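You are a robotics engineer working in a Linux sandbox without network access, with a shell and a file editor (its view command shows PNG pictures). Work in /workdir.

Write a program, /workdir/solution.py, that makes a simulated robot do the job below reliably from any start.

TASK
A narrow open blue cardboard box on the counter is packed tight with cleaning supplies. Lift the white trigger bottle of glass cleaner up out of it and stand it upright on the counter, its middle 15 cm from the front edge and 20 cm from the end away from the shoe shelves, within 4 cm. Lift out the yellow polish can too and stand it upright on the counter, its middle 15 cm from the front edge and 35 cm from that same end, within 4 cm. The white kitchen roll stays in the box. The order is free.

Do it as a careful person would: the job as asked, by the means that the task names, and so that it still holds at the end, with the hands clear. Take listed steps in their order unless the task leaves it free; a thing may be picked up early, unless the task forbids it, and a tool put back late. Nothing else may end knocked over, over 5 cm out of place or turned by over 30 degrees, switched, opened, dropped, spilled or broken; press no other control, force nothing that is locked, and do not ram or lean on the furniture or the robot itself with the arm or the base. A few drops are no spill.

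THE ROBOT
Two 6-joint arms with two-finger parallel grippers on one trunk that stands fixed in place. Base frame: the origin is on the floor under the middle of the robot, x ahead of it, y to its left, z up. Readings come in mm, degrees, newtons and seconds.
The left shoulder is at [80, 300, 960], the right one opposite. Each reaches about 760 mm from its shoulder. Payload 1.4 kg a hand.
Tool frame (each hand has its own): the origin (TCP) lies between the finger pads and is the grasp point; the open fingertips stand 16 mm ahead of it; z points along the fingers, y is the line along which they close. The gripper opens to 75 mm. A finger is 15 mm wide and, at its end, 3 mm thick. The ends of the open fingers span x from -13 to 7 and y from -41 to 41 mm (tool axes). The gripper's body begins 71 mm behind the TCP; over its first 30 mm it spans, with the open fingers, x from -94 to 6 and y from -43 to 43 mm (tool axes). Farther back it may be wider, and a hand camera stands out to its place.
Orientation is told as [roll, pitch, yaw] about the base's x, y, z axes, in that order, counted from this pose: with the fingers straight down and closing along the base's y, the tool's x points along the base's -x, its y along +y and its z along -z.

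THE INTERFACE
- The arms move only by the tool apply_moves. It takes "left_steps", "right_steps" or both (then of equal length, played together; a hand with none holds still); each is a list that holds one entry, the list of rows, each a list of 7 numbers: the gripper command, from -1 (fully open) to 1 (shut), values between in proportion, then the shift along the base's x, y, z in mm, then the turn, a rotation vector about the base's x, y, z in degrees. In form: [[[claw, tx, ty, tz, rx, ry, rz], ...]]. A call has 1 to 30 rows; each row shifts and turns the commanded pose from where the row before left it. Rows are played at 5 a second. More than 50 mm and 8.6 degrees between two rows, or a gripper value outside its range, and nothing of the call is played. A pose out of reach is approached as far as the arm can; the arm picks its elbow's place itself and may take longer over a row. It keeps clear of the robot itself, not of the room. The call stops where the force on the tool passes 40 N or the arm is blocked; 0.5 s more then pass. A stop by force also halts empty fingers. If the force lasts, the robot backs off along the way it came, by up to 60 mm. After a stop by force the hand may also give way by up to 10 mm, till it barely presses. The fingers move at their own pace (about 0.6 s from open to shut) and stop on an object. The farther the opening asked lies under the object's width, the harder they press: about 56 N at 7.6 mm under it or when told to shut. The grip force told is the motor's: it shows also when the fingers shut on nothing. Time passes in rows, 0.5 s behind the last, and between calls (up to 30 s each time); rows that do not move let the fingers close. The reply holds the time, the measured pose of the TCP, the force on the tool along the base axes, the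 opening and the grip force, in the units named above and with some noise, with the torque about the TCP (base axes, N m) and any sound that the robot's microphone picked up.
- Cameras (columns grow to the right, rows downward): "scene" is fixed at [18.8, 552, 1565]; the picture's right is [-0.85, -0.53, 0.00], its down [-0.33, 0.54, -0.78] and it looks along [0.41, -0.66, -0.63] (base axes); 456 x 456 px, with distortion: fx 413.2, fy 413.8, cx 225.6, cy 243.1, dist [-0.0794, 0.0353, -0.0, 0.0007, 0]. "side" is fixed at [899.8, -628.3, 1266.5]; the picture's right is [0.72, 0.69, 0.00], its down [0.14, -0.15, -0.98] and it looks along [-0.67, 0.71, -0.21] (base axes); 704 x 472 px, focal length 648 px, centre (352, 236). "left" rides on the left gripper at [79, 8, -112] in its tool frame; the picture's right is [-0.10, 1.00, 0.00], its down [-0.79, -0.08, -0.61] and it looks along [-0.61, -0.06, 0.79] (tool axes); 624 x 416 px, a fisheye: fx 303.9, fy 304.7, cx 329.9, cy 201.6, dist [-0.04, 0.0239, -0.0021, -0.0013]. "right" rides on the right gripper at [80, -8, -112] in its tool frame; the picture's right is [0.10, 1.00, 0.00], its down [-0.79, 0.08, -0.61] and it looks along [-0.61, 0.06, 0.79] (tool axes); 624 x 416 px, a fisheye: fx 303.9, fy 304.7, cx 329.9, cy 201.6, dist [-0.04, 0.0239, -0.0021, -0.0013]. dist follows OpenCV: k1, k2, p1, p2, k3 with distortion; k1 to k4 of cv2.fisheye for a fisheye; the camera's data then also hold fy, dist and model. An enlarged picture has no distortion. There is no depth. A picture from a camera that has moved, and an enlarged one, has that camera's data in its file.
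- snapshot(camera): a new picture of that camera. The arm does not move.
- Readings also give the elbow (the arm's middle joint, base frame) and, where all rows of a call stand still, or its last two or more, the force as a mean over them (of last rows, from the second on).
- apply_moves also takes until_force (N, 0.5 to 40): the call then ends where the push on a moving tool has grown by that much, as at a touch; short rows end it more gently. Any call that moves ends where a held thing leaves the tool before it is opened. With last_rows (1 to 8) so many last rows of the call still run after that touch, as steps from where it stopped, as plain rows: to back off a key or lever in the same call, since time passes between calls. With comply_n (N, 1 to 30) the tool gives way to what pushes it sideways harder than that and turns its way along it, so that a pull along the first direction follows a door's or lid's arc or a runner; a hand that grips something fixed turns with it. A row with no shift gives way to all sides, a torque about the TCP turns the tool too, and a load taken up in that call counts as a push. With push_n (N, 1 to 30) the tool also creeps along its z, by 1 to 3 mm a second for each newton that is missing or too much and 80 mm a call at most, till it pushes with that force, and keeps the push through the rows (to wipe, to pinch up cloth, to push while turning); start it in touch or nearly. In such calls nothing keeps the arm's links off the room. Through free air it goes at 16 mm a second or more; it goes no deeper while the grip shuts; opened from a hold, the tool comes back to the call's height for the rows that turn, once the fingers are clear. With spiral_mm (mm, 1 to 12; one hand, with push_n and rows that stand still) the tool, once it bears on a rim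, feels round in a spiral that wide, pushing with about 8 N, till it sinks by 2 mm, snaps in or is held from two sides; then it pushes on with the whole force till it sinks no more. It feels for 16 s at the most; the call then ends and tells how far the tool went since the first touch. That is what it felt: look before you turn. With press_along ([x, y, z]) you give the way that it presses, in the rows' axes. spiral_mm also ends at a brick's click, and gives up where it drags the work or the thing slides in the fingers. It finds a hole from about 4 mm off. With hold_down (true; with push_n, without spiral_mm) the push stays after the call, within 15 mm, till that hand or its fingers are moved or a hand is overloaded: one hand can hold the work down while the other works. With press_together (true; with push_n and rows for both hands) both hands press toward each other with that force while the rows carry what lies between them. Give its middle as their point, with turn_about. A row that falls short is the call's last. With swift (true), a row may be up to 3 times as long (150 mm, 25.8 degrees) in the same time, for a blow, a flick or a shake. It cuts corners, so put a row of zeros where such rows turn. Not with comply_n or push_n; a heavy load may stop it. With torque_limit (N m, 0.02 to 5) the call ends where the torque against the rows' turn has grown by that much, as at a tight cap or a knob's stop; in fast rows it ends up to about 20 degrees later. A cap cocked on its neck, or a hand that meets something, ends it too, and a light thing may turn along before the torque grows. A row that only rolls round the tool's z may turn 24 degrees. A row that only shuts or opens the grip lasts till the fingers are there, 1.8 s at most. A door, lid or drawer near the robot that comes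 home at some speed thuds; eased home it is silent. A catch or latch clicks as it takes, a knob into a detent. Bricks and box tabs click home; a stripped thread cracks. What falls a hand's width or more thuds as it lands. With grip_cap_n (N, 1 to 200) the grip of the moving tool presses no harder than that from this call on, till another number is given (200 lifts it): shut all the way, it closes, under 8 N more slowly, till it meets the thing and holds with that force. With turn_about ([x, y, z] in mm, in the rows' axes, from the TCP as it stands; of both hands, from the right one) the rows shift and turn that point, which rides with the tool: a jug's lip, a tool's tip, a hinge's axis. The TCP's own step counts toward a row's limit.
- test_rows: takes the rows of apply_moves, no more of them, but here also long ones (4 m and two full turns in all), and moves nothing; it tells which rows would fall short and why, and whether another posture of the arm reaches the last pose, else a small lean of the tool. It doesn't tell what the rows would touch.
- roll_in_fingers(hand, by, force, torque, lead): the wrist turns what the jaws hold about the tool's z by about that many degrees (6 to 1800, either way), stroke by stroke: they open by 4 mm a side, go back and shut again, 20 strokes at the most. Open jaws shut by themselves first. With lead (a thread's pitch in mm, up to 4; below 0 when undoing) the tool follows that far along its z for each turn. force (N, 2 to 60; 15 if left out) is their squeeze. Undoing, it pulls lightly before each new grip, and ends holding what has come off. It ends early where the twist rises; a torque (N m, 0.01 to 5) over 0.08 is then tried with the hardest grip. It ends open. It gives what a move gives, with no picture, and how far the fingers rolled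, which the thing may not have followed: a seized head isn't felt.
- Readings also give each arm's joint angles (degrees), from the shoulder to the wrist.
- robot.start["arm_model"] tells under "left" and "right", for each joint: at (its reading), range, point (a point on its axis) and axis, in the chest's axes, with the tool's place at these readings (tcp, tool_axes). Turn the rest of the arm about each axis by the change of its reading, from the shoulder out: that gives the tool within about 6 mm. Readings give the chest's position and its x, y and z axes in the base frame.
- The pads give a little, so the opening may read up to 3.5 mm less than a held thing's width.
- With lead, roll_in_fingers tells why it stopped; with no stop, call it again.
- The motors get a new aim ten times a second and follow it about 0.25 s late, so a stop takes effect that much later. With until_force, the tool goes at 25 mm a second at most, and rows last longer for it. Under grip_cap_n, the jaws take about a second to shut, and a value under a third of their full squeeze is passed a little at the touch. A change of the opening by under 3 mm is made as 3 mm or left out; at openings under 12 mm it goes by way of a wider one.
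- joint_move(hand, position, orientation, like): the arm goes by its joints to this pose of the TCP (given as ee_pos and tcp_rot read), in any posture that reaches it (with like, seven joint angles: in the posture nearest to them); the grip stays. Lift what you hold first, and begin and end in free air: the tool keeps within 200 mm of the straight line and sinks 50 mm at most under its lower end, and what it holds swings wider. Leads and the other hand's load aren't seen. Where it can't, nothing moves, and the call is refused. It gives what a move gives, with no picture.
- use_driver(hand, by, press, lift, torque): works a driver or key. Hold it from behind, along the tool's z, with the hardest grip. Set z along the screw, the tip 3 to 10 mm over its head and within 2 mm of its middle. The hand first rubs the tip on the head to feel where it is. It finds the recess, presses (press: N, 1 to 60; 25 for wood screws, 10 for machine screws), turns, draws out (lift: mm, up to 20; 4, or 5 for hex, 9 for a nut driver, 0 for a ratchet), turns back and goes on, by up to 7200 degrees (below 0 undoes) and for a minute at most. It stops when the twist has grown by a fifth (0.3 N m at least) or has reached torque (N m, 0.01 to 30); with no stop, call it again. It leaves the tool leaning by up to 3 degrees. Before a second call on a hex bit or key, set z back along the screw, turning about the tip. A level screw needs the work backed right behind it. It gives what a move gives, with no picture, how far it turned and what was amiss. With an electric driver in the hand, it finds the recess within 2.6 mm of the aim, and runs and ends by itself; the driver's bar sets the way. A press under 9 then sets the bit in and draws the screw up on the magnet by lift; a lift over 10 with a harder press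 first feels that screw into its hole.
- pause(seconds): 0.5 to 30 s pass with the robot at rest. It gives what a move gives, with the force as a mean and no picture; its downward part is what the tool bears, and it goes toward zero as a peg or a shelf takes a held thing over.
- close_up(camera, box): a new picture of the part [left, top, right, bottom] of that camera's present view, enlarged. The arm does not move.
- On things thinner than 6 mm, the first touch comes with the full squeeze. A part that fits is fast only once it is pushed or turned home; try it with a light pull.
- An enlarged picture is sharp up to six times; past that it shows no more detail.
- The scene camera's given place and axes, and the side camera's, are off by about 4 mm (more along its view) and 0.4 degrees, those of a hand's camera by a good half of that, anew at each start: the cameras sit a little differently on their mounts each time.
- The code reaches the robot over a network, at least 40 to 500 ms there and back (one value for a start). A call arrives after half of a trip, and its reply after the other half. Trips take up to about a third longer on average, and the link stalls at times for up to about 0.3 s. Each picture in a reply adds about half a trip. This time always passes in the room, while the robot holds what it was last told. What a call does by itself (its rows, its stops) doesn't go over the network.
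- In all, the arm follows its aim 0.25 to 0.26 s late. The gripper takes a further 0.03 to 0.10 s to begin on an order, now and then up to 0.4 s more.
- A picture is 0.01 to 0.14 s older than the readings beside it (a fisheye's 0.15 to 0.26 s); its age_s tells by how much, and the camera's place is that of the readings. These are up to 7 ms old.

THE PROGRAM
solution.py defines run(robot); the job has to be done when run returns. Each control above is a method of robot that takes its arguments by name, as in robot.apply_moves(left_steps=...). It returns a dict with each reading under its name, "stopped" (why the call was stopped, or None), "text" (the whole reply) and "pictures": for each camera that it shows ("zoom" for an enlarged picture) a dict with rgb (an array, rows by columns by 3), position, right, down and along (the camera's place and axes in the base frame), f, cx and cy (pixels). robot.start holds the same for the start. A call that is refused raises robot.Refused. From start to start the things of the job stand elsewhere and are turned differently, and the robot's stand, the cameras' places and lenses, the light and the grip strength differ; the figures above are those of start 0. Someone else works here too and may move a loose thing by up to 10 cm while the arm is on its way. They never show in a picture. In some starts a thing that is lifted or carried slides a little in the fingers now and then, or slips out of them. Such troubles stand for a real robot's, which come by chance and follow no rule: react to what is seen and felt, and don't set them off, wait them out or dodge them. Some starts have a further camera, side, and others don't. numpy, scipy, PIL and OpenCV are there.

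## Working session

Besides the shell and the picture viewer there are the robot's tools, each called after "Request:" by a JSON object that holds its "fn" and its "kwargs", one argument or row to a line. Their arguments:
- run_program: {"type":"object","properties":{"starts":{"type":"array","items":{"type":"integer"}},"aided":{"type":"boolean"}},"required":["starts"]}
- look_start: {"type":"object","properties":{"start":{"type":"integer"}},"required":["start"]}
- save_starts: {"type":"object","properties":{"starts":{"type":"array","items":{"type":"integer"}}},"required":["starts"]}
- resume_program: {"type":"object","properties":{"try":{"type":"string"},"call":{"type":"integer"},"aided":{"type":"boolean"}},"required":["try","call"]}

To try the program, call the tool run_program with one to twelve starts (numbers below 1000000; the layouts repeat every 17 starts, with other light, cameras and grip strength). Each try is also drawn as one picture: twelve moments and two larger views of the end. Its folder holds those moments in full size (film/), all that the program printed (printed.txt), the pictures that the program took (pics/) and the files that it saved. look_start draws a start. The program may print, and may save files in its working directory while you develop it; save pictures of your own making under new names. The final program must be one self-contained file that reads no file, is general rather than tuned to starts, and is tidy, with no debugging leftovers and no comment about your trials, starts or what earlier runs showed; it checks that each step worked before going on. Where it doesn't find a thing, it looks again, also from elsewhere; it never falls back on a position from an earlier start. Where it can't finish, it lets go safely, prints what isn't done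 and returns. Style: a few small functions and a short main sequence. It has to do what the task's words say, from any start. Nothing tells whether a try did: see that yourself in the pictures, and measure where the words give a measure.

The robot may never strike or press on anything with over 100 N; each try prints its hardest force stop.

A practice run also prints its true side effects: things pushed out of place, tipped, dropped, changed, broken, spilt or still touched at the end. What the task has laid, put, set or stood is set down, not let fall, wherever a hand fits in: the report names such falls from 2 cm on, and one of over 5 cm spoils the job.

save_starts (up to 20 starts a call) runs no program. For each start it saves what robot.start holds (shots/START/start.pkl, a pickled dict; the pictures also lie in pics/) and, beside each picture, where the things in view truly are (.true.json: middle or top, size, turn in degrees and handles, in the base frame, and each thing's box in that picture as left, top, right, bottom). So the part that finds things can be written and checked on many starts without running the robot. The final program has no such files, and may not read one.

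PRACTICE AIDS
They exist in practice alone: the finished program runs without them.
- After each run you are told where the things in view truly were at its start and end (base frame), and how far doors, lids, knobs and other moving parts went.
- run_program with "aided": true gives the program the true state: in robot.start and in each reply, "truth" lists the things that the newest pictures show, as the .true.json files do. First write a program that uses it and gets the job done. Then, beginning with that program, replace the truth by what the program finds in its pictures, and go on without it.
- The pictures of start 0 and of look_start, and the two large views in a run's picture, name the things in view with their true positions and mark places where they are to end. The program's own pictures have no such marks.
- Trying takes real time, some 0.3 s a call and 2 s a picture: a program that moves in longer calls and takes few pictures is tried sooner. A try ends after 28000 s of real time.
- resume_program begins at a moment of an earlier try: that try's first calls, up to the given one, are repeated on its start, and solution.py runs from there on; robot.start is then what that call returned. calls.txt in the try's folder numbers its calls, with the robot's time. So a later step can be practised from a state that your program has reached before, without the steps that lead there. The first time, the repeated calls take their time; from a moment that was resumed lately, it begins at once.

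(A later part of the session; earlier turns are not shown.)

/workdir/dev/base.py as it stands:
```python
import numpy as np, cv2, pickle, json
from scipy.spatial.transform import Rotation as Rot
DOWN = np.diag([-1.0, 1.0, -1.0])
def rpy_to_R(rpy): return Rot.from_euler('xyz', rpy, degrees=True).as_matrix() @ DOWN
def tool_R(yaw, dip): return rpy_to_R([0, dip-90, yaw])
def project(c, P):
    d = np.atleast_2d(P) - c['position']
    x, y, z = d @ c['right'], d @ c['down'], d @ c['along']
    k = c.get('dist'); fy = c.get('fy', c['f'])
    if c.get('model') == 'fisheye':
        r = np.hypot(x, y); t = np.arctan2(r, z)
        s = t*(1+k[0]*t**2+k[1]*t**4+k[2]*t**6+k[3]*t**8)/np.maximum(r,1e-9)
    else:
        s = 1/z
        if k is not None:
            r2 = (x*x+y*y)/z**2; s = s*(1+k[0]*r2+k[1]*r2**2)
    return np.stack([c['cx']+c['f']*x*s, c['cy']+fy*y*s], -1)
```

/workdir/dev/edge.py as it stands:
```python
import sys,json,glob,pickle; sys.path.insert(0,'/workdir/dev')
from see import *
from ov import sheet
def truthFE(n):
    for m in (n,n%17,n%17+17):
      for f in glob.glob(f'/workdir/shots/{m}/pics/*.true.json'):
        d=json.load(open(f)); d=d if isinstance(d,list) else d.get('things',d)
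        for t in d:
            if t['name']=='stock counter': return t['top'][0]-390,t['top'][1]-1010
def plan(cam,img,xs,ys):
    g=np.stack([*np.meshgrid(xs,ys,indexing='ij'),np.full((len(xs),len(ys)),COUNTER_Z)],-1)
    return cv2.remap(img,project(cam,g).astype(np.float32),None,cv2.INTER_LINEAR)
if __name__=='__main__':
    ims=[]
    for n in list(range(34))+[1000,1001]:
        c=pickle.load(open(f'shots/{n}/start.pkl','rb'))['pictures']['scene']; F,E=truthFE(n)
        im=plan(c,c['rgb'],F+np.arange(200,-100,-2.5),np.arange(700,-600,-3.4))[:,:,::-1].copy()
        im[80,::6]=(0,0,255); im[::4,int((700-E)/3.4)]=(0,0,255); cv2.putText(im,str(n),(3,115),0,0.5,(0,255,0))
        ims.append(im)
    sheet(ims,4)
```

```bash
cd /workdir; cat dev/wrap.py; cat dev/rep.py; cat dev/kin.py; cat dev/plans.py; cat dev/layouts.py; cat solution.py
```

```text
# ---- development wrapper
import pickle, sys, time
LOG = []
class _Spy:
    def __init__(s, robot): s.r = robot; s.start = robot.start; s.Refused = robot.Refused; LOG.append(('start', '', robot.start, None))
    def __getattr__(s, n):
        def call(**kw):
            r = getattr(s.r, n)(**kw)
            f = sys._getframe(1); st = []; arm = f.f_locals.get('self')
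            while f and f.f_code.co_name != '_run' and len(st) < 8: st.append(f.f_code.co_name); f = f.f_back
            tag = '<'.join(x for x in st if x not in ('play', 'picture', 'move', 'loaded_move', 'run', 'stand_on_goal'))
            if n == 'snapshot':
                LOG.append(('snap ' + tag, kw['camera'], dict(r, reading=getattr(arm, 'reply', None)), None))
            else:
                LOG.append((tag, arm.name, r, dict(kw, sag=arm.sag)))
                if r['stopped']: print('STOP', r['t'], tag, r['stopped'][:90])
            return r
        return call
def _logged(fn):
    def g(*a, **k):
        t = time.process_time(); out = fn(*a, **k)
        keep = [x.name if hasattr(x, 'name') else x for x in a if not isinstance(x, (dict, tuple)) or hasattr(x, 'name')]
        o = (out[0].name, *out[1:]) if fn.__name__ == 'choose' else out
        LOG.append(('fn ' + fn.__name__, '', dict(out=o, args=[x for x in keep if isinstance(x, (str, np.ndarray, bool, float))], cpu=time.process_time() - t), None)); return out
    return g
for _n in ('locate', 'front_edge', 'right_end', 'choose', 'transfer', 'slide'):
    if _n in globals(): globals()[_n] = _logged(globals()[_n])
_main = run
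def _run(robot): _main(_Spy(robot))
def run(robot):
    try: _run(robot)
    finally: pickle.dump(LOG, open('log.pkl', 'wb'))
import sys,pickle,numpy as np
sys.path.insert(0,'/workdir/dev')
from base import rpy_to_R
from edge import truthFE
np.set_printoptions(suppress=True,linewidth=200)
NM={'glass cleaner bottle':('glass cleaner bottle',216),'polish can':('furniture polish can',133)}
def gp(t,h):
    a=np.radians(t['yaw']); c=np.array(t['centre']); b=h==216
    return np.array([c[0]+3*b*np.cos(a),c[1]+3*b*np.sin(a),t['foot_top_z'][0]+h])
def I(v): return ' '.join('%.0f'%x for x in np.ravel(v))
run=sys.argv[1]; mode=sys.argv[2] if len(sys.argv)>2 else 'fn'; t0,t1=(float(sys.argv[3]),float(sys.argv[4])) if len(sys.argv)>3 else (0,1e9)
L=pickle.load(open(f'runs/{run}/log.pkl','rb')); F,E=truthFE(int(run.split('start')[1])); TR={}; t=0; hand=''
print('==',run,F,E)
for i,(tag,h,r,kw) in enumerate(L):
    if r.get('truth'): TR.update({x['name']:x for x in r['truth']})
    if 't' in r and not tag.startswith('snap'): t=r['t']
    if tag.startswith('snap'): hand=h; stag=tag[5:]
    if not t0<=t<=t1: continue
    if tag.startswith('fn'):
        o=r['out']
        if tag=='fn locate':
            n,hh=NM[r['args'][0]]
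            print(f' {i} t{t:.0f} {hand[0]} {stag[:8]} {n[:3]}',None if o is None else I(o[:3])+' a '+I(o[3:])+(' err '+I(o[:3]-gp(TR[n],hh)) if n in TR else ''))
        elif tag=='fn front_edge': print(' front',o and (I(o[0][0]-F),o[1]))
        elif tag=='fn right_end': print(' end',None if o is None else I(o[:2]-[F,E]))
        else: print(' ',tag[3:],*( [o[0],I(o[1]),o[2]] if tag=='fn choose' else [o]))
    elif tag.startswith('snap'):
        if mode=='all' or 'carry' in tag or 'set_down' in tag:
            rd=r['reading']; s=''
            for n,hh in NM.values():
                if n in TR and rd:
                    d=gp(TR[n],hh)-rd[h+'_ee_pos']
                    if np.linalg.norm(d)<90: s+=f' {n[:3]} inhand {I(d)} foot {TR[n]["foot_top_z"][0]:.0f} tilt {TR[n]["tilt"]} w{rd[h+"_grip_width"]}'
            print(f' {i} t{t:.0f} snap',tag[5:14],s)
    elif tag!='start' and (mode=='all' or r['stopped']):
        R=rpy_to_R(r[h+'_tcp_rot']); z=R[:,2]; rows=np.array(kw[h+'_steps'][0])
        print(f"{i} {t:.1f} {h[0]} {tag[:16]} d[{I(rows[:,1:4].sum(0))}]",I(r[h+'_ee_pos']),f"y{np.degrees(np.arctan2(z[1],z[0])):.0f} d{-np.degrees(np.arcsin(z[2])):.0f} r{np.degrees(np.arcsin(R[2,1])):.0f} w{r[h+'_grip_width']} sag{kw['sag']:.0f}",(r['stopped'] or '')[:70])
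import numpy as np
def ik(hand,p,R):
    s={'left':1,'right':-1}[hand]
    w=np.asarray(p,float)-44*R[:,0]-166.3*R[:,2]-[60,300*s,960]
    az=np.arctan2(w[1],w[0]); out=np.array([np.cos(az),np.sin(az),0]); lat=np.array([-out[1],out[0],0])
    z=R[:,2]; el=np.arctan2(z[2],z@out)
    v=np.array([w@out-20,w[2]])-74*np.array([np.cos(el),np.sin(el)]); d=min(np.linalg.norm(v),516.2)
    a=np.arccos((264**2+d*d-252.3**2)/(2*264*d)); b=np.arccos((252.3**2+d*d-264**2)/(2*252.3*d)); e=np.arctan2(v[1],v[0])
    D=np.degrees
    return np.array([-s*D(az),90-D(e+a),D(a+b)+13.8,D(e-b-el)-14.2,90+s*D(np.arcsin(z@lat))])
import sys,json,glob,pickle,types; sys.path.insert(0,'/workdir/dev')
from src import *
from kin import ik
rb=types.SimpleNamespace(start=None); arms=(Arm(rb,'left'),Arm(rb,'right'))
for n in range(17):
    T={}
    for m in (n,n+17):
        for f in glob.glob(f'shots/{m}/pics/*.true.json'):
            d=json.load(open(f)); d=d if isinstance(d,list) else d.get('things',d)
            for t in d: T.setdefault(t['name'],t)
    top=T['stock counter']['top']; F,E=top[0]-390,top[1]-1010; out=[]
    for th,nm,dy in ((BOTTLE,'glass cleaner bottle',200),(CAN,'furniture polish can',350)):
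        c=T[nm].get('centre',T[nm].get('middle')); pose=np.array([c[0]+3*(th is BOTTLE),c[1],894+th.grip_height,0,0,0.]); goal=np.array([F+150,E+dy,890.]); boxed=True
        for k in range(3):
            a,s,y=choose(arms,th,pose,boxed,goal); w=route(a,th,pose,boxed,s,y)
            J=np.array([ik(a.name,p,pointing(yy,th.dip)) for p,yy in w]+[ik(a.name,pose[:3]-140*heading(grip_yaw(th,pose)),pointing(grip_yaw(th,pose),th.dip))])
            out.append('%s>%d,%d y%d s%.2f J5 %d'%(a.name[0],s[0],s[1],y,max(a.stretch(p,pointing(yy,th.dip)) for p,yy in w),abs(J[:,4]-90).max()))
            if s is goal: break
            pose=np.array([s[0],s[1],890+th.grip_height,0,0,y]); boxed=False
        out.append('||')
    print(n,*out)
import json,glob,pickle,numpy as np,sys
sys.path.insert(0,'dev')
for n in range(17):
    T={}
    for m in (n,n+17):
        for f in glob.glob(f'shots/{m}/pics/*.true.json'):
            d=json.load(open(f)); d=d if isinstance(d,list) else d.get('things',d)
            for t in d: T.setdefault(t['name'],t)
    b=T.get('glass cleaner bottle'); c=T.get('furniture polish can'); top=T['stock counter']['top']
    F,E=top[0]-390,top[1]-1010
    g=lambda t: np.array(t.get('centre',t.get('middle'))[:2])
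    d=lambda p,s: (np.hypot(p[0]-60,p[1]-300*s), np.degrees(np.arctan2(p[1]-300*s,p[0]-60)))
    s=pickle.load(open(f'shots/{n}/start.pkl','rb'))
    print(n,'F,E',F,E,'bot',g(b),'can',g(c),'| L bot %.0f %.0f can %.0f %.0f gB %.0f %.0f gC %.0f %.0f'%(*d(g(b),1),*d(g(c),1),*d([F+150,E+200],1),*d([F+150,E+350],1)),'| R bot %.0f %.0f can %.0f %.0f gB %.0f %.0f gC %.0f %.0f'%(*d(g(b),-1),*d(g(c),-1),*d([F+150,E+200],-1),*d([F+150,E+350],-1)),np.round(s['left_ee_pos']),np.round(s['right_ee_pos']))
import numpy as np, pickle
from scipy.spatial.transform import Rotation as Rot
H='right'
def R_(r): return Rot.from_euler('xyz',r[H+'_tcp_rot'],degrees=True)
def run(robot):
    S=dict(r=robot.start); p0=np.array(robot.start[H+'_ee_pos']); R0=R_(robot.start); LOG=[]
    def call(parts,tag,**kw):
        rows=[]
        for d,rv,n in parts: rows+=[[1.0,*[float(v)/n for v in d],*[float(v)/n for v in rv]]]*n
        S['r']=r=robot.apply_moves(**{H+'_steps':[rows]},**kw); LOG.append((tag,rows,r)); return r
    def recover():
        for k in range(6):
            r=S['r']
            if r['stopped']: call([((0,0,110),(0,-13,0),4)],'rec')
            else:
                e=p0-r[H+'_ee_pos']
                if np.linalg.norm(e)<12: return
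                call([(e-[0,0,12],(R0*R_(r).inv()).as_rotvec(degrees=True),3),((0,0,12),(0,0,0),2)],'rec2')
    Z=(0,0,0)
    def F(r): return 'B' if r['stopped'] else '%.0f|%.0f'%(r[H+'_ee_pos'][2]-p0[2],np.linalg.norm(r[H+'_ft_force']))
    V={'down3':lambda:call([((0,0,-15),Z,3)],'down3'),
       'down30':lambda:call([((0,0,-15),Z,30)],'down30'),
       'down+up':lambda:call([((0,0,-27),Z,3),((0,0,12),Z,2)],'downup'),
       'net0':lambda:call([((0,0,20),Z,2),((0,0,-20),Z,2)],'net0'),
       'tiny':lambda:[call([((0,0,-2),Z,1)],'tiny') for _ in range(7) if not S['r']['stopped']][-1],
       'joint':lambda:jm()}
    def jm():
        r=S['r']; p=np.array(r[H+'_ee_pos'])
        S['r']=r=robot.joint_move(hand=H,position=[float(v) for v in p+[0,-20,70]],orientation=[float(v) for v in (Rot.from_euler('y',-12,degrees=True)*R0).as_euler('xyz',degrees=True)]); LOG.append(('joint',None,r))
        print(r[H+'_ee_pos'],r[H+'_tcp_rot'],r['stopped'],r['text'].split('\n')[-1]); return r
    try:
      for name,f in V.items():
        out=[]
        for i in range(5 if name!='joint' else 3):
            a=call([((0,0,15),Z,3)],'up'); out.append('u'+F(a))
            if not a['stopped']: out.append(F(f()))
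            recover()
        print(name,*out)
    finally: pickle.dump(LOG,open('log.pkl','wb'))
```

```bash
cd /workdir; python dev/rep.py 014_start12 | head -90; cat runs/014_start12/printed.txt | tail -20
```

```text
== 014_start12 470.0 -450.0
 front ('-4', np.float64(0.0))
 end -4 -6
 end -4 4
 14 t17 l search gla 612 251 1093 a -0 3 -1 err 11 -6 -17
  choose left 571 0 0
 19 t22 l approach gla 610 253 1105 a -1 -2 -1 err 9 -4 -5
 22 t24 l approach gla 608 257 1105 a -0 -3 -1 err 7 0 -5
 25 t26 l approach gla 673 248 1143 a 6 -13 -13 err 72 -9 33
 28 t28 l approach gla 614 258 1107 a -2 2 -0 err 9 0 -2
 32 t32 l approach gla 614 257 1094 a -2 -3 -0 err 13 -1 -16
 37 t36 l approach gla 615 257 1111 a -2 -0 -1 err 14 -1 1
 41 t39 l approach gla 619 258 1113 a -3 -8 -0 err 18 -0 3
58 60.4 l lift<carry<trans d[-4 -0 25] 621 258 1115 y-0 d7 r1 w31.9 sag116 stopped in row 4 (left hand): the arm was blocked; the commanded pose 
63 67.0 l lift<carry<trans d[-1 -0 14] 619 257 1114 y-0 d3 r0 w31.7 sag169 stopped in row 3 (left hand): the arm was blocked; the commanded pose 
72 78.6 l lift<carry<trans d[-3 0 14] 619 258 1114 y-0 d6 r1 w31.5 sag264 stopped in row 3 (left hand): the arm was blocked; the commanded pose 
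78 86.4 l set_down<transfe d[0 0 -13] 620 257 1113 y-1 d0 r-0 w31.5 sag332 stopped in row 3 (left hand): the arm was blocked; the commanded pose 
86 96.6 l set_down<transfe d[-3 0 -13] 623 258 1113 y-0 d-3 r-0 w31.5 sag244 stopped in row 3 (left hand): the arm was blocked; the commanded pose 
93 105.8 l set_down<transfe d[-2 0 -13] 622 257 1113 y-0 d-3 r-0 w31.5 sag170 stopped in row 3 (left hand): the arm was blocked; the commanded pose 
100 114.8 l set_down<transfe d[-2 0 -13] 622 257 1113 y-0 d-2 r-0 w31.5 sag95 stopped in row 3 (left hand): the arm was blocked; the commanded pose 
107 123.8 l set_down<transfe d[-2 0 -13] 622 258 1113 y-0 d-3 r-0 w31.5 sag20 stopped in row 3 (left hand): the arm was blocked; the commanded pose 
 108 t124 snap set_down<  gla inhand -19 -1 -5 foot 892 tilt 5 w31.5
  transfer False
 113 t129 l  gla 600 258 1105 a -1 -1 1 err 8 -2 -5
  choose left 571 0 0
 118 t135 l approach gla 601 256 1105 a -1 -0 1 err 9 -4 -5
 121 t137 l approach gla 599 260 1105 a -1 -2 1 err 7 0 -5
 124 t139 l approach gla 607 261 1110 a -2 -1 2 err 15 1 -0
140 159.3 l lift<carry<trans d[-2 0 14] 608 261 1117 y2 d4 r1 w31.5 sag115 stopped in row 3 (left hand): the arm was blocked; the commanded pose 
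147 168.3 l lift<carry<trans d[-1 0 14] 608 260 1117 y2 d4 r0 w31.5 sag195 stopped in row 3 (left hand): the arm was blocked; the commanded pose 
155 178.6 l lift<carry<trans d[-2 -0 14] 608 260 1117 y1 d4 r1 w31.5 sag281 stopped in row 3 (left hand): the arm was blocked; the commanded pose 
161 186.4 l set_down<transfe d[0 0 -13] 608 260 1116 y2 d0 r0 w31.3 sag349 stopped in row 3 (left hand): the arm was blocked; the commanded pose 
169 196.8 l set_down<transfe d[-3 0 -13] 612 260 1116 y2 d-3 r-0 w31.3 sag261 stopped in row 3 (left hand): the arm was blocked; the commanded pose 
176 205.7 l set_down<transfe d[-1 0 -13] 609 260 1115 y2 d-2 r-0 w31.3 sag187 stopped in row 3 (left hand): the arm was blocked; the commanded pose 
183 214.7 l set_down<transfe d[-1 0 -13] 609 260 1115 y2 d-3 r-0 w31.3 sag112 stopped in row 3 (left hand): the arm was blocked; the commanded pose 
190 223.8 l set_down<transfe d[-1 0 -13] 609 260 1115 y2 d-3 r-0 w31.3 sag37 stopped in row 3 (left hand): the arm was blocked; the commanded pose 
 191 t224 snap set_down<  gla inhand -14 -2 -6 foot 893 tilt 2 w31.3
  transfer False
 196 t229 l  gla 597 258 1104 a -1 -0 0 err 7 -3 -6
  choose left 571 0 0
 201 t235 l approach gla 599 256 1105 a -1 -1 -0 err 9 -5 -5
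 204 t237 l approach gla 598 261 1103 a -1 -2 -0 err 8 -0 -7
 207 t239 l approach gla 604 261 1109 a -1 -1 1 err 14 0 -1
223 259.0 l lift<carry<trans d[-4 0 14] 606 261 1112 y1 d4 r1 w31.7 sag112 stopped in row 3 (left hand): the arm was blocked; the commanded pose 
230 268.1 l lift<carry<trans d[-0 -0 14] 604 261 1112 y1 d4 r0 w31.7 sag192 stopped in row 3 (left hand): the arm was blocked; the commanded pose 
239 279.7 l lift<carry<trans d[-4 0 25] 606 261 1114 y1 d8 r1 w31.7 sag279 stopped in row 4 (left hand): the arm was blocked; the commanded pose 
258 303.3 l set_down<transfe d[-3 1 -13] 609 260 1113 y1 d-3 r-0 w31.7 sag158 stopped in row 3 (left hand): the arm was blocked; the commanded pose 
265 312.3 l set_down<transfe d[-2 -1 -13] 608 260 1113 y1 d-3 r-0 w31.7 sag84 stopped in row 3 (left hand): the arm was blocked; the commanded pose 
272 321.3 l set_down<transfe d[-2 1 -13] 608 261 1112 y1 d-3 r-0 w31.7 sag9 stopped in row 3 (left hand): the arm was blocked; the commanded pose 
 274 t322 snap set_down<  gla inhand -19 -0 -4 foot 892 tilt 5 w31.7
  transfer False
 279 t327 l  gla 585 259 1105 a -1 -1 2 err 8 -2 -5
  choose left 571 0 0
 284 t333 l approach gla 586 259 1105 a -0 -0 2 err 9 -2 -5
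 287 t335 l approach gla 584 261 1105 a -0 -2 2 err 7 0 -5
 290 t337 l approach gla 592 262 1110 a -2 -2 3 err 15 1 0
305 356.2 l lift<carry<trans d[-1 0 14] 589 263 1222 y4 d-14 r-2 w0.0 sag104 stopped in row 3 (left hand): the held thing left the tool; the comman
 306 t356 snap set_down< 
  transfer False
 311 t361 l  gla 580 267 1103 a 1 -1 14 err 11 6 -7
  choose left 571 0 0
 316 t367 l approach gla 581 260 1105 a -1 0 5 err 12 -2 -5
 319 t368 l approach gla 577 261 1105 a -1 -2 5 err 8 -0 -5
 322 t371 l approach gla 586 263 1110 a -2 -1 6 err 17 1 -0
338 391.3 l lift<carry<trans d[-2 -0 14] 586 262 1115 y6 d4 r1 w31.5 sag116 stopped in row 3 (left hand): the arm was blocked; the commanded pose 
346 401.7 l lift<carry<trans d[-4 1 25] 588 263 1116 y6 d7 r2 w31.7 sag196 stopped in row 4 (left hand): the arm was blocked; the commanded pose 
351 408.3 l lift<carry<trans d[-2 1 14] 584 263 1115 y6 d3 r1 w31.5 sag248 stopped in row 3 (left hand): the arm was blocked; the commanded pose 
359 418.5 l set_down<transfe d[0 0 -13] 588 262 1114 y6 d2 r0 w31.7 sag336 stopped in row 3 (left hand): the arm was blocked; the commanded pose 
367 428.8 l set_down<transfe d[-3 -1 -13] 593 264 1115 y7 d-3 r-0 w31.5 sag247 stopped in row 3 (left hand): the arm was blocked; the commanded pose 
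373 436.6 l set_down<transfe d[-1 -0 -13] 591 264 1114 y7 d-2 r-0 w31.5 sag185 stopped in row 3 (left hand): the arm was blocked; the commanded pose 
381 447.0 l set_down<transfe d[-2 -0 -13] 594 264 1115 y7 d-3 r-0 w31.5 sag98 stopped in row 3 (left hand): the arm was blocked; the commanded pose 
 389 t456 snap set_down<  gla inhand -20 -0 -2 foot 892 tilt 6 w31.5
  transfer False
 394 t460 l  gla 584 258 1121 a -2 -2 14 err 26 -0 11
  choose left 571 0 0
 399 t466 l approach gla 567 257 1104 a -0 -0 13 err 9 -2 -6
 402 t468 l approach gla 567 259 1105 a -0 -2 13 err 9 0 -5
 405 t470 l approach gla 579 262 1113 a -2 -5 15 err 21 4 3
 409 t473 l approach gla 581 264 1115 a -4 -11 16 err 23 5 5
 426 t494 snap carry<tra  gla inhand -12 -5 -11 foot 1005 tilt 1 w31.3
 430 t498 snap carry<tra  gla inhand -12 -3 -8 foot 1021 tilt 0 w31.3
 435 t504 snap carry<tra  gla inhand -15 -0 -12 foot 1004 tilt 3 w31.3
 439 t509 snap carry<tra  gla inhand -13 -3 -11 foot 933 tilt 1 w31.3
 450 t521 snap set_down<  gla inhand -11 -4 -8 foot 890 tilt 1 w31.3
  transfer True
 455 t526 l  gla 567 -9 1103 a -0 -0 6 err 8 -2 -3
  choose right 616 -246 890 0
 460 t534 r approach gla 557 -7 1114 a 2 -1 8 err -2 0 8
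 463 t536 r approach gla 558 -9 1113 a 3 -2 7 err -1 -2 7
 466 t538 r approach gla 561 -8 1114 a 3 1 7 err 2 -1 8
STOP 303.3 set_down<transfer<g stopped in row 3 (left hand): the arm was blocked; the commanded pose is now the measured 
STOP 312.3 set_down<transfer<g stopped in row 3 (left hand): the arm was blocked; the commanded pose is now the measured 
STOP 321.3 set_down<transfer<g stopped in row 3 (left hand): the arm was blocked; the commanded pose is now the measured 
STOP 356.2 lift<carry<transfer<g stopped in row 3 (left hand): the held thing left the tool; the commanded pose is now the 
STOP 391.3 lift<carry<transfer<g stopped in row 3 (left hand): the arm was blocked; the commanded pose is now the measured 
STOP 401.7 lift<carry<transfer<g stopped in row 4 (left hand): the arm was blocked; the commanded pose is now the measured 
STOP 408.3 lift<carry<transfer<g stopped in row 3 (left hand): the arm was blocked; the commanded pose is now the measured 
STOP 418.5 set_down<transfer<g stopped in row 3 (left hand): the arm was blocked; the commanded pose is now the measured 
STOP 428.8 set_down<transfer<g stopped in row 3 (left hand): the arm was blocked; the commanded pose is now the measured 
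STOP 436.6 set_down<transfer<g stopped in row 3 (left hand): the arm was blocked; the commanded pose is now the measured 
STOP 447.0 set_down<transfer<g stopped in row 3 (left hand): the arm was blocked; the commanded pose is now the measured 
STOP 550.9 lift<carry<transfer<g stopped in row 3 (right hand): the arm was blocked; the commanded pose is now the measured
STOP 561.2 lift<carry<transfer<g stopped in row 3 (right hand): the arm was blocked; the commanded pose is now the measured
STOP 567.8 lift<carry<transfer<g stopped in row 3 (right hand): the arm was blocked; the commanded pose is now the measured
STOP 576.8 lift<carry<transfer<g stopped in row 3 (right hand): the arm was blocked; the commanded pose is now the measured
STOP 599.2 set_down<transfer<g stopped in row 3 (right hand): the arm was blocked; the commanded pose is now the measured
STOP 608.3 set_down<transfer<g stopped in row 3 (right hand): the arm was blocked; the commanded pose is now the measured
STOP 617.3 set_down<transfer<g stopped in row 3 (right hand): the arm was blocked; the commanded pose is now the measured
Not done: the glass cleaner bottle doesn't stand in its place.
Not done: the polish can doesn't stand in its place.Exception ignored on flushing sys.stdout:
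BrokenPipeError: [Errno 32] Broken pipe
```

```bash
cd /workdir; python dev/rep.py 014_start1 all | cut -c1-130 | sed -n 1,175p
```

```text
== 014_start1 370.0 -500.0
1 2.0 l unfold d[-26 0 115] 282 301 1001 y0 d59 r0 w74.9 sag0 
2 4.2 r unfold d[-27 0 115] 284 -301 1002 y0 d60 r0 w74.9 sag0 
3 7.1 l perch d[-11 76 129] 268 379 1128 y20 d11 r0 w74.9 sag-1 
 front ('-2', np.float64(0.5))
5 9.2 r find_corner d[-4 -29 78] 277 -330 1076 y-1 d65 r-0 w74.9 sag-2 
 6 t9 snap find_corn 
 end 2 3
8 12.7 r reach<find_corne d[175 -131 -86] 448 -461 993 y1 d56 r0 w74.9 sag2 
 9 t13 snap find_corn 
 end 2 5
11 16.4 r perch d[-177 84 137] 276 -378 1132 y-20 d9 r-0 w74.9 sag-1 
12 18.9 l perch<search d[4 -156 1] 271 222 1132 y-20 d9 r-0 w74.9 sag0 
 13 t19 snap search 
 14 t19 l search gla 511 132 1099 a 2 2 -3 err 11 -10 -11
15 22.6 l perch<search d[1 155 -2] 272 377 1128 y20 d10 r-0 w74.9 sag-2 
  choose left 511 -73 0
17 25.5 l reach<approach<t d[99 -238 -29] 373 142 1094 y-2 d0 r0 w74.9 sag-0 
 18 t26 snap approach< 
 19 t26 l approach gla 513 137 1109 a 1 -2 -2 err 13 -5 -1
20 28.3 l reach<approach<t d[50 -3 16] 422 139 1110 y-2 d0 r0 w74.9 sag5 
 21 t28 snap approach<  gla inhand 78 3 0 foot 894 tilt 0 w74.9
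 22 t28 l approach gla 513 140 1109 a 1 -2 -1 err 13 -2 -1
23 31.1 l reach<approach<t d[41 3 -0] 461 140 1110 y-1 d0 r0 w74.9 sag5 
 24 t31 snap approach<  gla inhand 39 2 0 foot 894 tilt 0 w74.9
 25 t31 l approach gla 515 141 1112 a 0 -3 -1 err 15 -1 2
26 34.7 l reach<approach<t d[51 1 2] 511 140 1113 y-1 d0 r-0 w74.9 sag4 
 27 t35 snap transfer<  gla inhand -10 2 -3 foot 894 tilt 0 w74.9
28 38.5 l jaws<transfer<g d[0 0 0] 513 141 1113 y-1 d-0 r-0 w31.6 sag4 
 29 t38 snap transfer<  gla inhand -12 0 -3 foot 894 tilt 1 w31.6
30 40.8 l lift<carry<trans d[3 0 14] 514 140 1114 y-1 d1 r0 w31.6 sag0 
31 42.4 l lift<carry<trans d[2 1 14] 515 140 1114 y-1 d3 r1 w31.6 sag13 
32 44.0 l lift<carry<trans d[0 1 14] 515 140 1115 y-1 d3 r1 w31.6 sag26 
33 45.5 l lift<carry<trans d[0 1 14] 516 140 1116 y-1 d2 r1 w31.6 sag40 
34 47.1 l lift<carry<trans d[-1 1 14] 516 144 1116 y-0 d2 r2 w31.6 sag53 
35 48.6 l lift<carry<trans d[-1 -2 14] 517 143 1118 y-0 d2 r2 w31.6 sag67 
36 50.2 l lift<carry<trans d[-2 -1 14] 519 141 1130 y-0 d0 r0 w31.6 sag78 
37 51.8 l lift<carry<trans d[-4 1 14] 520 140 1137 y-1 d0 r0 w31.6 sag80 
38 53.6 l lift<carry<trans d[-5 2 25] 519 139 1160 y-1 d0 r0 w31.6 sag88 
39 55.5 l lift<carry<trans d[-4 2 25] 517 140 1186 y-1 d-0 r-0 w31.6 sag90 
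40 57.3 l lift<carry<trans d[-2 1 25] 516 141 1219 y-1 d-1 r-1 w31.6 sag89 
41 58.8 l lift<carry<trans d[-1 1 15] 512 143 1242 y-1 d-1 r-1 w31.6 sag81 
 42 t59 snap carry<tra  gla inhand -10 0 -6 foot 1020 tilt 1 w31.6
43 61.3 l carry<transfer<g d[-42 -2 -9] 474 138 1237 y-1 d-0 r1 w31.6 sag72 
44 63.0 l carry<transfer<g d[-49 4 -4] 423 142 1244 y-0 d-2 r1 w31.6 sag69 
45 64.8 l carry<transfer<g d[-42 -1 -10] 379 142 1243 y-1 d-2 r1 w31.6 sag59 
 46 t65 snap carry<tra  gla inhand -9 2 -8 foot 1019 tilt 3 w31.6
47 67.3 l carry<transfer<g d[2 -52 -9] 375 94 1228 y-6 d0 r0 w31.6 sag50 
48 69.3 l carry<transfer<g d[6 -55 6] 381 38 1229 y-13 d1 r0 w31.6 sag55 
49 71.1 l carry<transfer<g d[-0 -51 5] 380 -16 1229 y-19 d1 r-0 w31.6 sag61 
50 72.8 l carry<transfer<g d[0 -48 5] 381 -63 1228 y-24 d1 r-0 w31.6 sag65 
 51 t73 snap carry<tra  gla inhand -12 3 -7 foot 1005 tilt 1 w31.6
52 75.4 l carry<transfer<g d[43 -4 -21] 421 -69 1205 y-17 d-1 r1 w31.6 sag71 
53 77.1 l carry<transfer<g d[46 -1 -24] 468 -69 1184 y-8 d-1 r1 w31.6 sag74 
54 78.9 l carry<transfer<g d[42 -4 -31] 510 -72 1157 y-0 d-1 r1 w31.6 sag70 
 55 t79 snap carry<tra  gla inhand -12 -0 -10 foot 931 tilt 3 w31.6
56 81.2 l set_down<transfe d[1 -1 -13] 510 -71 1155 y1 d-1 r-1 w31.6 sag67 
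57 82.8 l set_down<transfe d[1 -1 -13] 509 -71 1139 y0 d0 r-0 w31.6 sag55 
58 84.3 l set_down<transfe d[1 -2 -13] 510 -72 1128 y-0 d0 r-0 w31.6 sag59 
59 85.9 l set_down<transfe d[1 -1 -13] 510 -72 1115 y-0 d0 r-0 w31.6 sag57 
60 87.5 l set_down<transfe d[1 -1 -13] 511 -71 1114 y0 d-1 r-1 w31.6 sag57 
61 89.1 l set_down<transfe d[-0 -1 -13] 510 -72 1113 y-0 d-2 r-1 w31.6 sag45 
62 90.8 l set_down<transfe d[0 -1 -13] 510 -71 1113 y0 d-2 r-2 w31.6 sag32 
63 92.4 l set_down<transfe d[1 -2 -13] 511 -71 1112 y0 d-1 r-2 w31.6 sag20 
64 94.0 l set_down<transfe d[-0 -2 -13] 512 -71 1112 y0 d-1 r-2 w31.6 sag7 
 65 t94 snap set_down<  gla inhand -11 -1 -7 foot 889 tilt 1 w31.6
66 97.5 l jaws<set_down<tr d[0 0 0] 511 -73 1111 y-0 d-1 r-4 w74.5 sag-5 
  transfer True
68 100.2 l withdraw d[-130 0 0] 383 -80 1106 y-1 d1 r0 w74.5 sag-5 
 69 t100 snap  
 70 t100 l  gla 518 -78 1108 a 1 -1 0 err 16 -4 2
71 105.8 l perch d[-111 457 24] 270 381 1131 y21 d10 r-0 w74.5 sag-0 
  choose right 521 -293 890 0
73 109.2 r reach<approach<t d[102 299 -23] 375 -80 1102 y-0 d1 r-0 w74.9 sag-2 
 74 t109 snap approach< 
 75 t109 r approach gla 504 -72 1116 a 3 -1 3 err 2 3 10
76 112.1 r reach<approach<t d[39 4 14] 413 -75 1118 y3 d-0 r0 w74.9 sag4 
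 77 t112 snap approach< 
 78 t112 r approach gla 502 -74 1116 a 3 -3 2 err 0 1 10
79 115.0 r reach<approach<t d[39 -0 -2] 451 -75 1115 y2 d0 r-0 w74.9 sag3 
 80 t115 snap approach<  gla inhand 51 0 -9 foot 890 tilt 0 w74.9
 81 t115 r approach gla 504 -74 1117 a 3 -1 2 err 2 1 11
82 118.5 r reach<approach<t d[49 1 1] 500 -74 1119 y2 d-0 r0 w74.9 sag3 
 83 t118 snap transfer<  gla inhand 2 -1 -13 foot 890 tilt 0 w74.9
84 121.9 r jaws<transfer<g d[0 0 0] 501 -75 1118 y2 d-0 r0 w32.8 sag0 
 85 t122 snap transfer<  gla inhand 1 1 -12 foot 890 tilt 0 w32.8
86 124.2 r lift<carry<trans d[3 1 14] 503 -72 1119 y2 d2 r-1 w32.8 sag0 
87 125.8 r lift<carry<trans d[1 -2 14] 503 -72 1120 y3 d2 r-1 w32.8 sag13 
88 127.5 r lift<carry<trans d[0 -2 14] 503 -72 1120 y3 d2 r-1 w32.8 sag26 
89 129.1 r lift<carry<trans d[0 -2 14] 504 -74 1121 y2 d2 r-2 w32.8 sag40 
90 130.7 r lift<carry<trans d[-1 -0 14] 504 -76 1122 y2 d2 r-2 w32.8 sag53 
91 132.3 r lift<carry<trans d[-1 2 14] 505 -75 1127 y2 d1 r-1 w32.8 sag66 
92 133.8 r lift<carry<trans d[-2 1 14] 507 -72 1138 y2 d0 r-0 w32.8 sag76 
93 135.4 r lift<carry<trans d[-3 -2 14] 508 -71 1147 y2 d0 r-0 w32.8 sag78 
94 137.0 r lift<carry<trans d[-4 -3 12] 505 -73 1155 y2 d0 r-0 w32.8 sag83 
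 95 t137 snap carry<tra  gla inhand 4 1 -18 foot 921 tilt 2 w32.8
96 139.5 r carry<transfer<g d[2 -45 3] 508 -119 1166 y2 d0 r1 w32.8 sag87 
97 141.8 r carry<transfer<g d[3 -42 -8] 505 -165 1120 y1 d8 r-1 w32.4 sag79 stopped in row 4 (right hand): the arm was blocked; th
98 143.8 r carry<transfer<g d[9 -41 39] 520 -200 1121 y2 d6 r-0 w32.8 sag79 
99 146.3 r carry<transfer<g d[-2 -49 37] 519 -253 1119 y-1 d8 r-1 w32.8 sag116 stopped in row 5 (right hand): the arm was blocked;
100 148.3 r carry<transfer<g d[2 -40 39] 523 -289 1121 y1 d7 r1 w32.8 sag116 
 101 t148 snap carry<tra  gla inhand -1 5 -16 foot 889 tilt 2 w32.8
102 150.8 r set_down<transfe d[-3 -5 -13] 523 -291 1120 y1 d-2 r1 w32.4 sag154 
103 152.4 r set_down<transfe d[-2 -3 -13] 521 -292 1119 y1 d-2 r0 w32.4 sag142 
104 154.0 r set_down<transfe d[-0 -2 -13] 521 -292 1119 y0 d-2 r0 w32.4 sag129 
105 155.7 r set_down<transfe d[-0 -1 -13] 520 -293 1118 y0 d-2 r0 w32.4 sag117 
106 157.2 r set_down<transfe d[0 -0 -13] 520 -293 1118 y0 d-2 r0 w32.4 sag105 
107 158.8 r set_down<transfe d[0 -0 -13] 520 -293 1117 y-0 d-2 r0 w32.4 sag92 
108 160.5 r set_down<transfe d[0 -0 -13] 520 -293 1116 y-0 d-2 r0 w32.4 sag80 
109 162.1 r set_down<transfe d[0 -0 -13] 522 -293 1115 y0 d-2 r0 w32.4 sag67 
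110 163.6 r set_down<transfe d[-1 -0 -13] 523 -293 1115 y0 d-2 r0 w32.4 sag55 
111 165.2 r set_down<transfe d[-2 -0 -13] 523 -293 1114 y0 d-2 r-0 w32.4 sag43 
112 166.8 r set_down<transfe d[-3 -0 -13] 523 -293 1113 y0 d-2 r-0 w32.4 sag31 
113 168.4 r set_down<transfe d[-3 -0 -13] 524 -293 1113 y0 d-2 r-0 w32.4 sag18 
114 170.6 r set_down<transfe d[-3 -0 -13] 525 -291 1117 y1 d-3 r0 w32.4 sag6 stopped in row 3 (right hand): the arm was blocked; t
115 172.1 r set_down<transfe d[-4 -2 -13] 523 -292 1117 y0 d-3 r0 w32.4 sag6 
 116 t172 snap set_down<  gla inhand 3 3 -11 foot 890 tilt 0 w32.4
117 175.5 r jaws<set_down<tr d[0 0 0] 521 -294 1102 y-0 d1 r-0 w74.9 sag-7 
  transfer True
119 178.3 r withdraw d[-130 0 0] 392 -295 1103 y-0 d-0 r0 w74.9 sag-7 
 120 t178 snap  
 121 t178 r  gla 527 -285 1120 a 0 -3 2 err 1 4 14
122 181.4 r perch d[-121 -82 27] 272 -376 1123 y-20 d11 r-0 w74.9 sag-8 
123 184.1 l perch<search d[2 -158 -1] 269 224 1132 y-20 d10 r0 w74.5 sag-2 
 124 t184 snap search 
 125 t184 l search fur 489 35 1015 a 0 4 -37 err -4 -4 -12
126 187.5 l perch<search d[3 153 -2] 272 376 1130 y20 d10 r-0 w74.5 sag-4 
  choose right 519 -143 890 0
128 191.7 r reach<approach<t d[77 411 -108] 346 28 1017 y-1 d15 r-0 w74.9 sag-1 
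 129 t192 snap approach< 
 130 t192 r approach fur 494 44 1038 a 3 1 -37 err 1 5 11
131 194.4 r reach<approach<t d[58 16 21] 402 48 1041 y1 d15 r1 w74.9 sag-3 
 132 t194 snap approach< 
 133 t194 r approach fur 492 42 1036 a 3 -1 1 err -1 3 9
134 197.2 r reach<approach<t d[40 -6 -5] 441 42 1034 y-0 d15 r-1 w74.9 sag-7 
 135 t197 snap approach<  fur inhand 52 -3 -7 foot 894 tilt 0 w74.9
 136 t197 r approach fur 492 41 1037 a 3 -1 4 err -1 2 10
137 200.4 r reach<approach<t d[48 -0 3] 490 42 1036 y-0 d15 r0 w74.9 sag-5 
 138 t200 snap transfer<  fur inhand 3 -4 -9 foot 894 tilt 0 w74.9
139 203.9 r jaws<transfer<g d[0 0 0] 490 43 1036 y-0 d15 r0 w56.6 sag-4 
 140 t204 snap transfer<  fur inhand 3 -1 -10 foot 894 tilt 1 w56.6
141 206.1 r lift<carry<trans d[2 -2 14] 489 44 1038 y1 d17 r-1 w56.6 sag0 
142 207.7 r lift<carry<trans d[3 -2 14] 490 43 1040 y1 d17 r-1 w56.6 sag13 
143 209.2 r lift<carry<trans d[2 -1 14] 492 41 1046 y-0 d16 r-1 w56.6 sag25 
144 210.8 r lift<carry<trans d[0 0 14] 494 41 1054 y-0 d15 r-1 w56.2 sag33 
145 212.4 r lift<carry<trans d[-2 1 14] 494 41 1067 y-1 d15 r-1 w56.2 sag39 
146 214.2 r lift<carry<trans d[-2 0 25] 493 41 1095 y-0 d15 r0 w56.2 sag40 
147 216.0 r lift<carry<trans d[-1 1 25] 492 41 1126 y-0 d14 r1 w56.2 sag37 
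148 217.8 r lift<carry<trans d[-0 1 25] 491 39 1158 y0 d14 r1 w56.2 sag31 
 149 t218 snap carry<tra  fur inhand 4 1 -10 foot 1015 tilt 1 w56.2
150 220.0 r carry<transfer<g d[-32 2 1] 464 48 1152 y1 d15 r-1 w56.2 sag23 
151 221.8 r carry<transfer<g d[-37 -7 7] 427 41 1164 y-0 d14 r0 w56.2 sag30 
 152 t222 snap carry<tra  fur inhand 4 0 -11 foot 1020 tilt 2 w56.2
153 224.3 r carry<transfer<g d[-0 -43 -5] 425 -5 1157 y4 d16 r-0 w56.2 sag25 
154 226.2 r carry<transfer<g d[2 -40 2] 425 -46 1157 y10 d16 r0 w56.2 sag26 
155 227.9 r carry<transfer<g d[2 -43 2] 427 -90 1158 y15 d16 r1 w56.2 sag28 
 156 t228 snap carry<tra  fur inhand 1 2 -11 foot 1014 tilt 2 w56.2
157 230.4 r carry<transfer<g d[31 -17 -26] 454 -107 1138 y11 d15 r0 w56.2 sag29 
158 232.1 r carry<transfer<g d[35 -18 -32] 488 -125 1105 y5 d15 r-0 w56.2 sag24 
159 234.0 r carry<transfer<g d[31 -18 -26] 519 -143 1077 y-0 d15 r-0 w56.2 sag24 
 160 t234 snap carry<tra  fur inhand 1 1 -10 foot 934 tilt 2 w56.2
161 236.2 r set_down<transfe d[1 -0 -13] 519 -144 1066 y-0 d15 r-0 w56.2 sag26 
162 237.9 r set_down<transfe d[1 1 -13] 519 -143 1054 y-0 d15 r0 w56.2 sag25 
163 239.5 r set_down<transfe d[0 -1 -13] 520 -144 1040 y0 d15 r0 w56.2 sag24 
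164 241.1 r set_down<transfe d[-1 0 -13] 519 -144 1032 y0 d14 r0 w56.2 sag24 
165 242.7 r set_down<transfe d[0 0 -13] 522 -143 1031 y0 d13 r1 w56.2 sag19 
166 244.4 r set_down<transfe d[-3 -1 -13] 522 -143 1031 y0 d13 r1 w56.2 sag7 
 167 t244 snap set_down<  fur inhand 3 0 -8 foot 890 tilt 0 w56.2
168 248.3 r jaws<set_down<tr d[0 0 0] 522 -142 1031 y0 d13 r1 w74.9 sag-5 
  transfer True
170 251.0 r withdraw d[-130 -0 0] 397 -142 1028 y-0 d15 r-0 w74.9 sag-5 
 171 t251 snap  
 172 t251 r  fur 512 -139 1028 a 3 3 3 err -14 3 5
173 255.2 r perch d[-126 -235 102] 270 -379 1125 y-21 d10 r-0 w74.9 sag-2 
```

```bash
cd /workdir; cat > dev/jm.py <<'EOF'
import numpy as np, pickle
from scipy.spatial.transform import Rotation as Rot
H='left'
def R_(r): return Rot.from_euler('xyz',r[H+'_tcp_rot'],degrees=True)
def P_(r): return np.array(r[H+'_ee_pos'],float)
def run(robot):
    S=dict(r=robot.start); p0=P_(robot.start); R0=R_(robot.start); S['p']=p0.copy(); S['R']=R0
    def show(tag):
        r=S['r']; z=(R_(r).as_matrix()@np.diag([-1,1,-1]))[:,2]
        print(tag,'t%.1f'%r['t'],np.round(P_(r)-p0).astype(int),'dip%.1f'%-np.degrees(np.arcsin(z[2])),'lag',np.round(S['p']-P_(r)).astype(int),'F',r[H+'_ft_force'],'w',r[H+'_grip_width'],r['stopped'] or '')
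    def send(tag):
        try:
            S['r']=robot.joint_move(hand=H,position=[float(v) for v in S['p']],orientation=[float(v) for v in S['R'].as_euler('xyz',degrees=True)],like=S['r'][H+'_joint angles'])
        except robot.Refused as e: print('REFUSED',e); return
        show(tag)
    def hop(p,tag):
        S['p']=S['p']+p-P_(S['r']); S['R']=R0*R_(S['r']).inv()*S['R']; send(tag)
    for i in range(14):
        z=P_(S['r'])[2]
        if z>p0[2]+116: break
        hop(np.array([p0[0],p0[1],min(z+(14 if z<p0[2]+20 else 25),p0[2]+122)]),'up')
    print(S['r']['text'])
    send('same'); send('same')
    for i in range(3): hop(p0+[-45*(i+1),0,122],'back')
    send('same')
    for i in range(3): hop(p0+[-135,0,110-12*i],'down')
    send('same')
EOF
cp dev/jm.py solution.py
```

```text
(no output)
```

Request:
{"fn": "resume_program", "kwargs": {
  "try": "014_start9",
  "call": 21
}}

```text
start 9: the program ran to its end; ended at 48 s after 18 calls; force stops 0; side effects: none; picture: runs/018_start9/film.png
truly, at the start (base frame, mm): glass cleaner bottle middle [438.0, 185.0, 1029.0], turned 0.0 degrees; stock counter top [760.0, 610.0, 890.0], turned -90.0 degrees; furniture polish can middle [428.0, 98.0, 991.0], turned 112.0 degrees; kitchen roll middle [440.0, 284.0, 1009.0], turned -90.0 degrees; glass cleaner bottle trigger middle [401.0, 185.0, 1119.0], turned to -0.0 degrees (shut 0.0, open 20.0); dune sandal box middle [440.0, 200.0, 937.0], turned 0.0 degrees; dust cloth middle [705.0, -295.0, 893.0], its own corners [[639.0, -241.0, 891.0], [638.0, -246.0, 893.0], [641.0, -246.0, 894.0], [645.0, -241.0, 896.0]], 27% lying open; top care unit drawer middle [601.0, -70.0, 761.0], slid to 0.0 (shut 0.0, open 465.0); lid middle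 [428.0, 98.0, 1084.0], turned 112.0 degrees
truly, at the end (base frame, mm): glass cleaner bottle middle [437.0, 178.0, 1029.0], turned 1.0 degrees; stock counter top [760.0, 610.0, 890.0], turned -90.0 degrees; furniture polish can middle [428.0, 98.0, 991.0], turned 112.0 degrees; kitchen roll middle [440.0, 284.0, 1009.0], turned -90.0 degrees; glass cleaner bottle trigger middle [401.0, 177.0, 1119.0], turned to -0.0 degrees (shut 0.0, open 20.0); lid middle [428.0, 98.0, 1084.0], turned 112.0 degrees; dune sandal box middle [440.0, 200.0, 937.0], turned 0.0 degrees
truly, parts that move: glass cleaner bottle trigger turns from 0 (shut) to 20 (open) degrees: -0 at the start, -0 to -0 on the way, -0 at the end; top care unit drawer slides from 0 (shut) to 465 (open) mm: 0 at the start, 0 to 0 on the way, 0 at the end; gauge slider slides from 0 (shut) to 100 (open) mm: -0 at the start, -0 to -0 on the way, -0 at the end
up t32.3 [-1  1  1] dip1.6 lag [ 1 -1 13] F [-1.7, 0.1, -4.7] w 32.3 
up t33.2 [-1 -1  2] dip2.1 lag [ 2  0 26] F [-0.8, -0.2, -2.7] w 32.3 
up t34.0 [0 0 3] dip2.1 lag [ 1  0 39] F [-2.1, -0.2, -6.1] w 32.3 
up t34.9 [0 0 4] dip2.4 lag [ 1  0 52] F [0.3, -1.8, -3.9] w 32.3 
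up t35.8 [ 1 -2  5] dip2.3 lag [ 0  2 65] F [1.7, 1.4, -4.1] w 32.3 
up t36.6 [2 0 8] dip1.6 lag [-2  3 76] F [-0.2, -0.9, -8.3] w 32.3 
up t37.9 [-1  0 92] dip-11.4 lag [0 3 6] F [-0.1, -0.8, -0.8] w 0.0 stopped (left hand): the held thing left the tool; the commanded pose is now the measured one
up t39.0 [ -1   3 123] dip-1.5 lag [0 0 0] F [-1.8, -0.4, -5.7] w 0.0 
t: 39.0
left_ee_pos: [424.4, 182.8, 1263.6]
left_tcp_rot: [-135.4, -87.9, 136.7]
left_ft_force: [-1.8, -0.4, -5.7]
left_torque: [-0.1, -0.09, 0.06]
left_grip_width: 0.0
left_grasp_force: 44.4
left_joint angles: [31.3, -21.6, 0.0, 103.1, 6.7, 122.6, 0.5]
left_elbow: [-6.1, 340.0, 1205.0]
right_ee_pos: [276.6, -378.3, 1132.3]
right_tcp_rot: [-0.6, -80.3, -19.0]
right_ft_force: [0.2, 0.9, -0.4]
right_torque: [0.01, 0.01, 0.03]
right_grip_width: 74.9
right_grasp_force: 0.0
right_joint angles: [-20.5, -62.3, 0.0, 134.2, 27.8, 89.1, -0.3]
right_elbow: [-139.8, -224.9, 1083.2]
chest position: [-0.1, 0.2, 959.9]
chest axes: [[1.0, 0.0, 0.0], [0.0, 1.0, 0.0], [0.0, 0.0, 1.0]]
same t39.9 [ -1   3 122] dip-1.4 lag [1 0 1] F [-1.9, 0.6, -3.3] w 0.0 
same t40.7 [ -1   3 122] dip-1.4 lag [1 0 1] F [-2.1, 0.4, -3.8] w 0.0 
back t41.6 [-43   0 126] dip-0.6 lag [-2 -1 -4] F [3.2, 0.8, 1.7] w 0.0 
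back t42.6 [-91   0 121] dip0.2 lag [-1 -1 -3] F [1.2, -0.2, 1.2] w 0.0 
back t43.6 [-136   -1  122] dip-0.3 lag [ 0  0 -3] F [2.0, 0.4, 2.2] w 0.0 
same t44.4 [-136   -1  122] dip-0.3 lag [ 0  0 -3] F [1.8, -0.4, 2.3] w 0.0 
down t45.3 [-136    0  107] dip0.5 lag [ 0  0 -1] F [-0.3, -1.7, -0.2] w 0.0 
down t46.2 [-135   -1   98] dip-0.3 lag [ 0  1 -1] F [0.6, -0.6, 3.1] w 0.0 
down t47.0 [-136    1   86] dip0.1 lag [ 1  0 -1] F [0.4, -1.1, 4.2] w 0.0 
same t47.9 [-136    1   86] dip0.1 lag [ 1  0 -1] F [-0.6, -0.9, 2.4] w 0.0
```

```bash
cd /workdir; sed -n 15,26p runs/014_start1/calls.txt | cut -c1-150; echo; sed -n 22,40p runs/014_start12/calls.txt | cut -c1-150; python dev/rep.py 014_start12 all 38 47 | cut -c1-140
```

```text
15 28.8 s snapshot
16 31.1 s apply_moves
17 31.6 s snapshot
18 34.7 s apply_moves
19 35.1 s snapshot
20 38.5 s apply_moves
21 39.0 s snapshot
22 40.8 s apply_moves
23 42.4 s apply_moves
24 44.0 s apply_moves
25 45.5 s apply_moves
26 47.1 s apply_moves

22 32.3 s snapshot
23 34.1 s apply_moves
24 35.1 s apply_moves
25 36.1 s apply_moves
26 36.2 s snapshot
27 38.0 s apply_moves
28 39.0 s apply_moves
29 39.1 s snapshot
30 41.7 s apply_moves
31 42.9 s apply_moves
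32 43.9 s apply_moves
33 44.0 s snapshot
34 46.2 s apply_moves
35 46.3 s snapshot
36 47.6 s apply_moves
37 48.8 s apply_moves
38 50.0 s apply_moves
39 51.2 s apply_moves
40 52.5 s apply_moves
== 014_start12 470.0 -450.0
38 38.0 l reach<approach<t d[1 -0 20] 567 256 1105 y-1 d1 r-0 w75.1 sag3 
39 39.0 l reach<approach<t d[-2 2 6] 565 258 1112 y-1 d-0 r-0 w75.1 sag9 
 40 t39 snap approach<  gla inhand 36 -0 -2 foot 894 tilt 0 w75.1
 41 t39 l approach gla 619 258 1113 a -3 -8 -0 err 18 -0 3
42 41.7 l reach<approach<t d[51 -0 1] 612 256 1126 y-1 d-2 r-0 w75.1 sag8 
43 42.9 l reach<approach<t d[3 2 -13] 615 257 1125 y-0 d-2 r-0 w75.1 sag-5 
44 43.9 l reach<approach<t d[1 1 -12] 617 258 1113 y-0 d0 r0 w75.1 sag-17 
 45 t44 snap transfer<  gla inhand -13 0 -4 foot 893 tilt 1 w75.1
46 46.2 l jaws<transfer<g d[0 0 0] 618 259 1111 y-0 d0 r0 w31.7 sag-17 
 47 t46 snap transfer<  gla inhand -13 -3 -2 foot 893 tilt 2 w31.7
```

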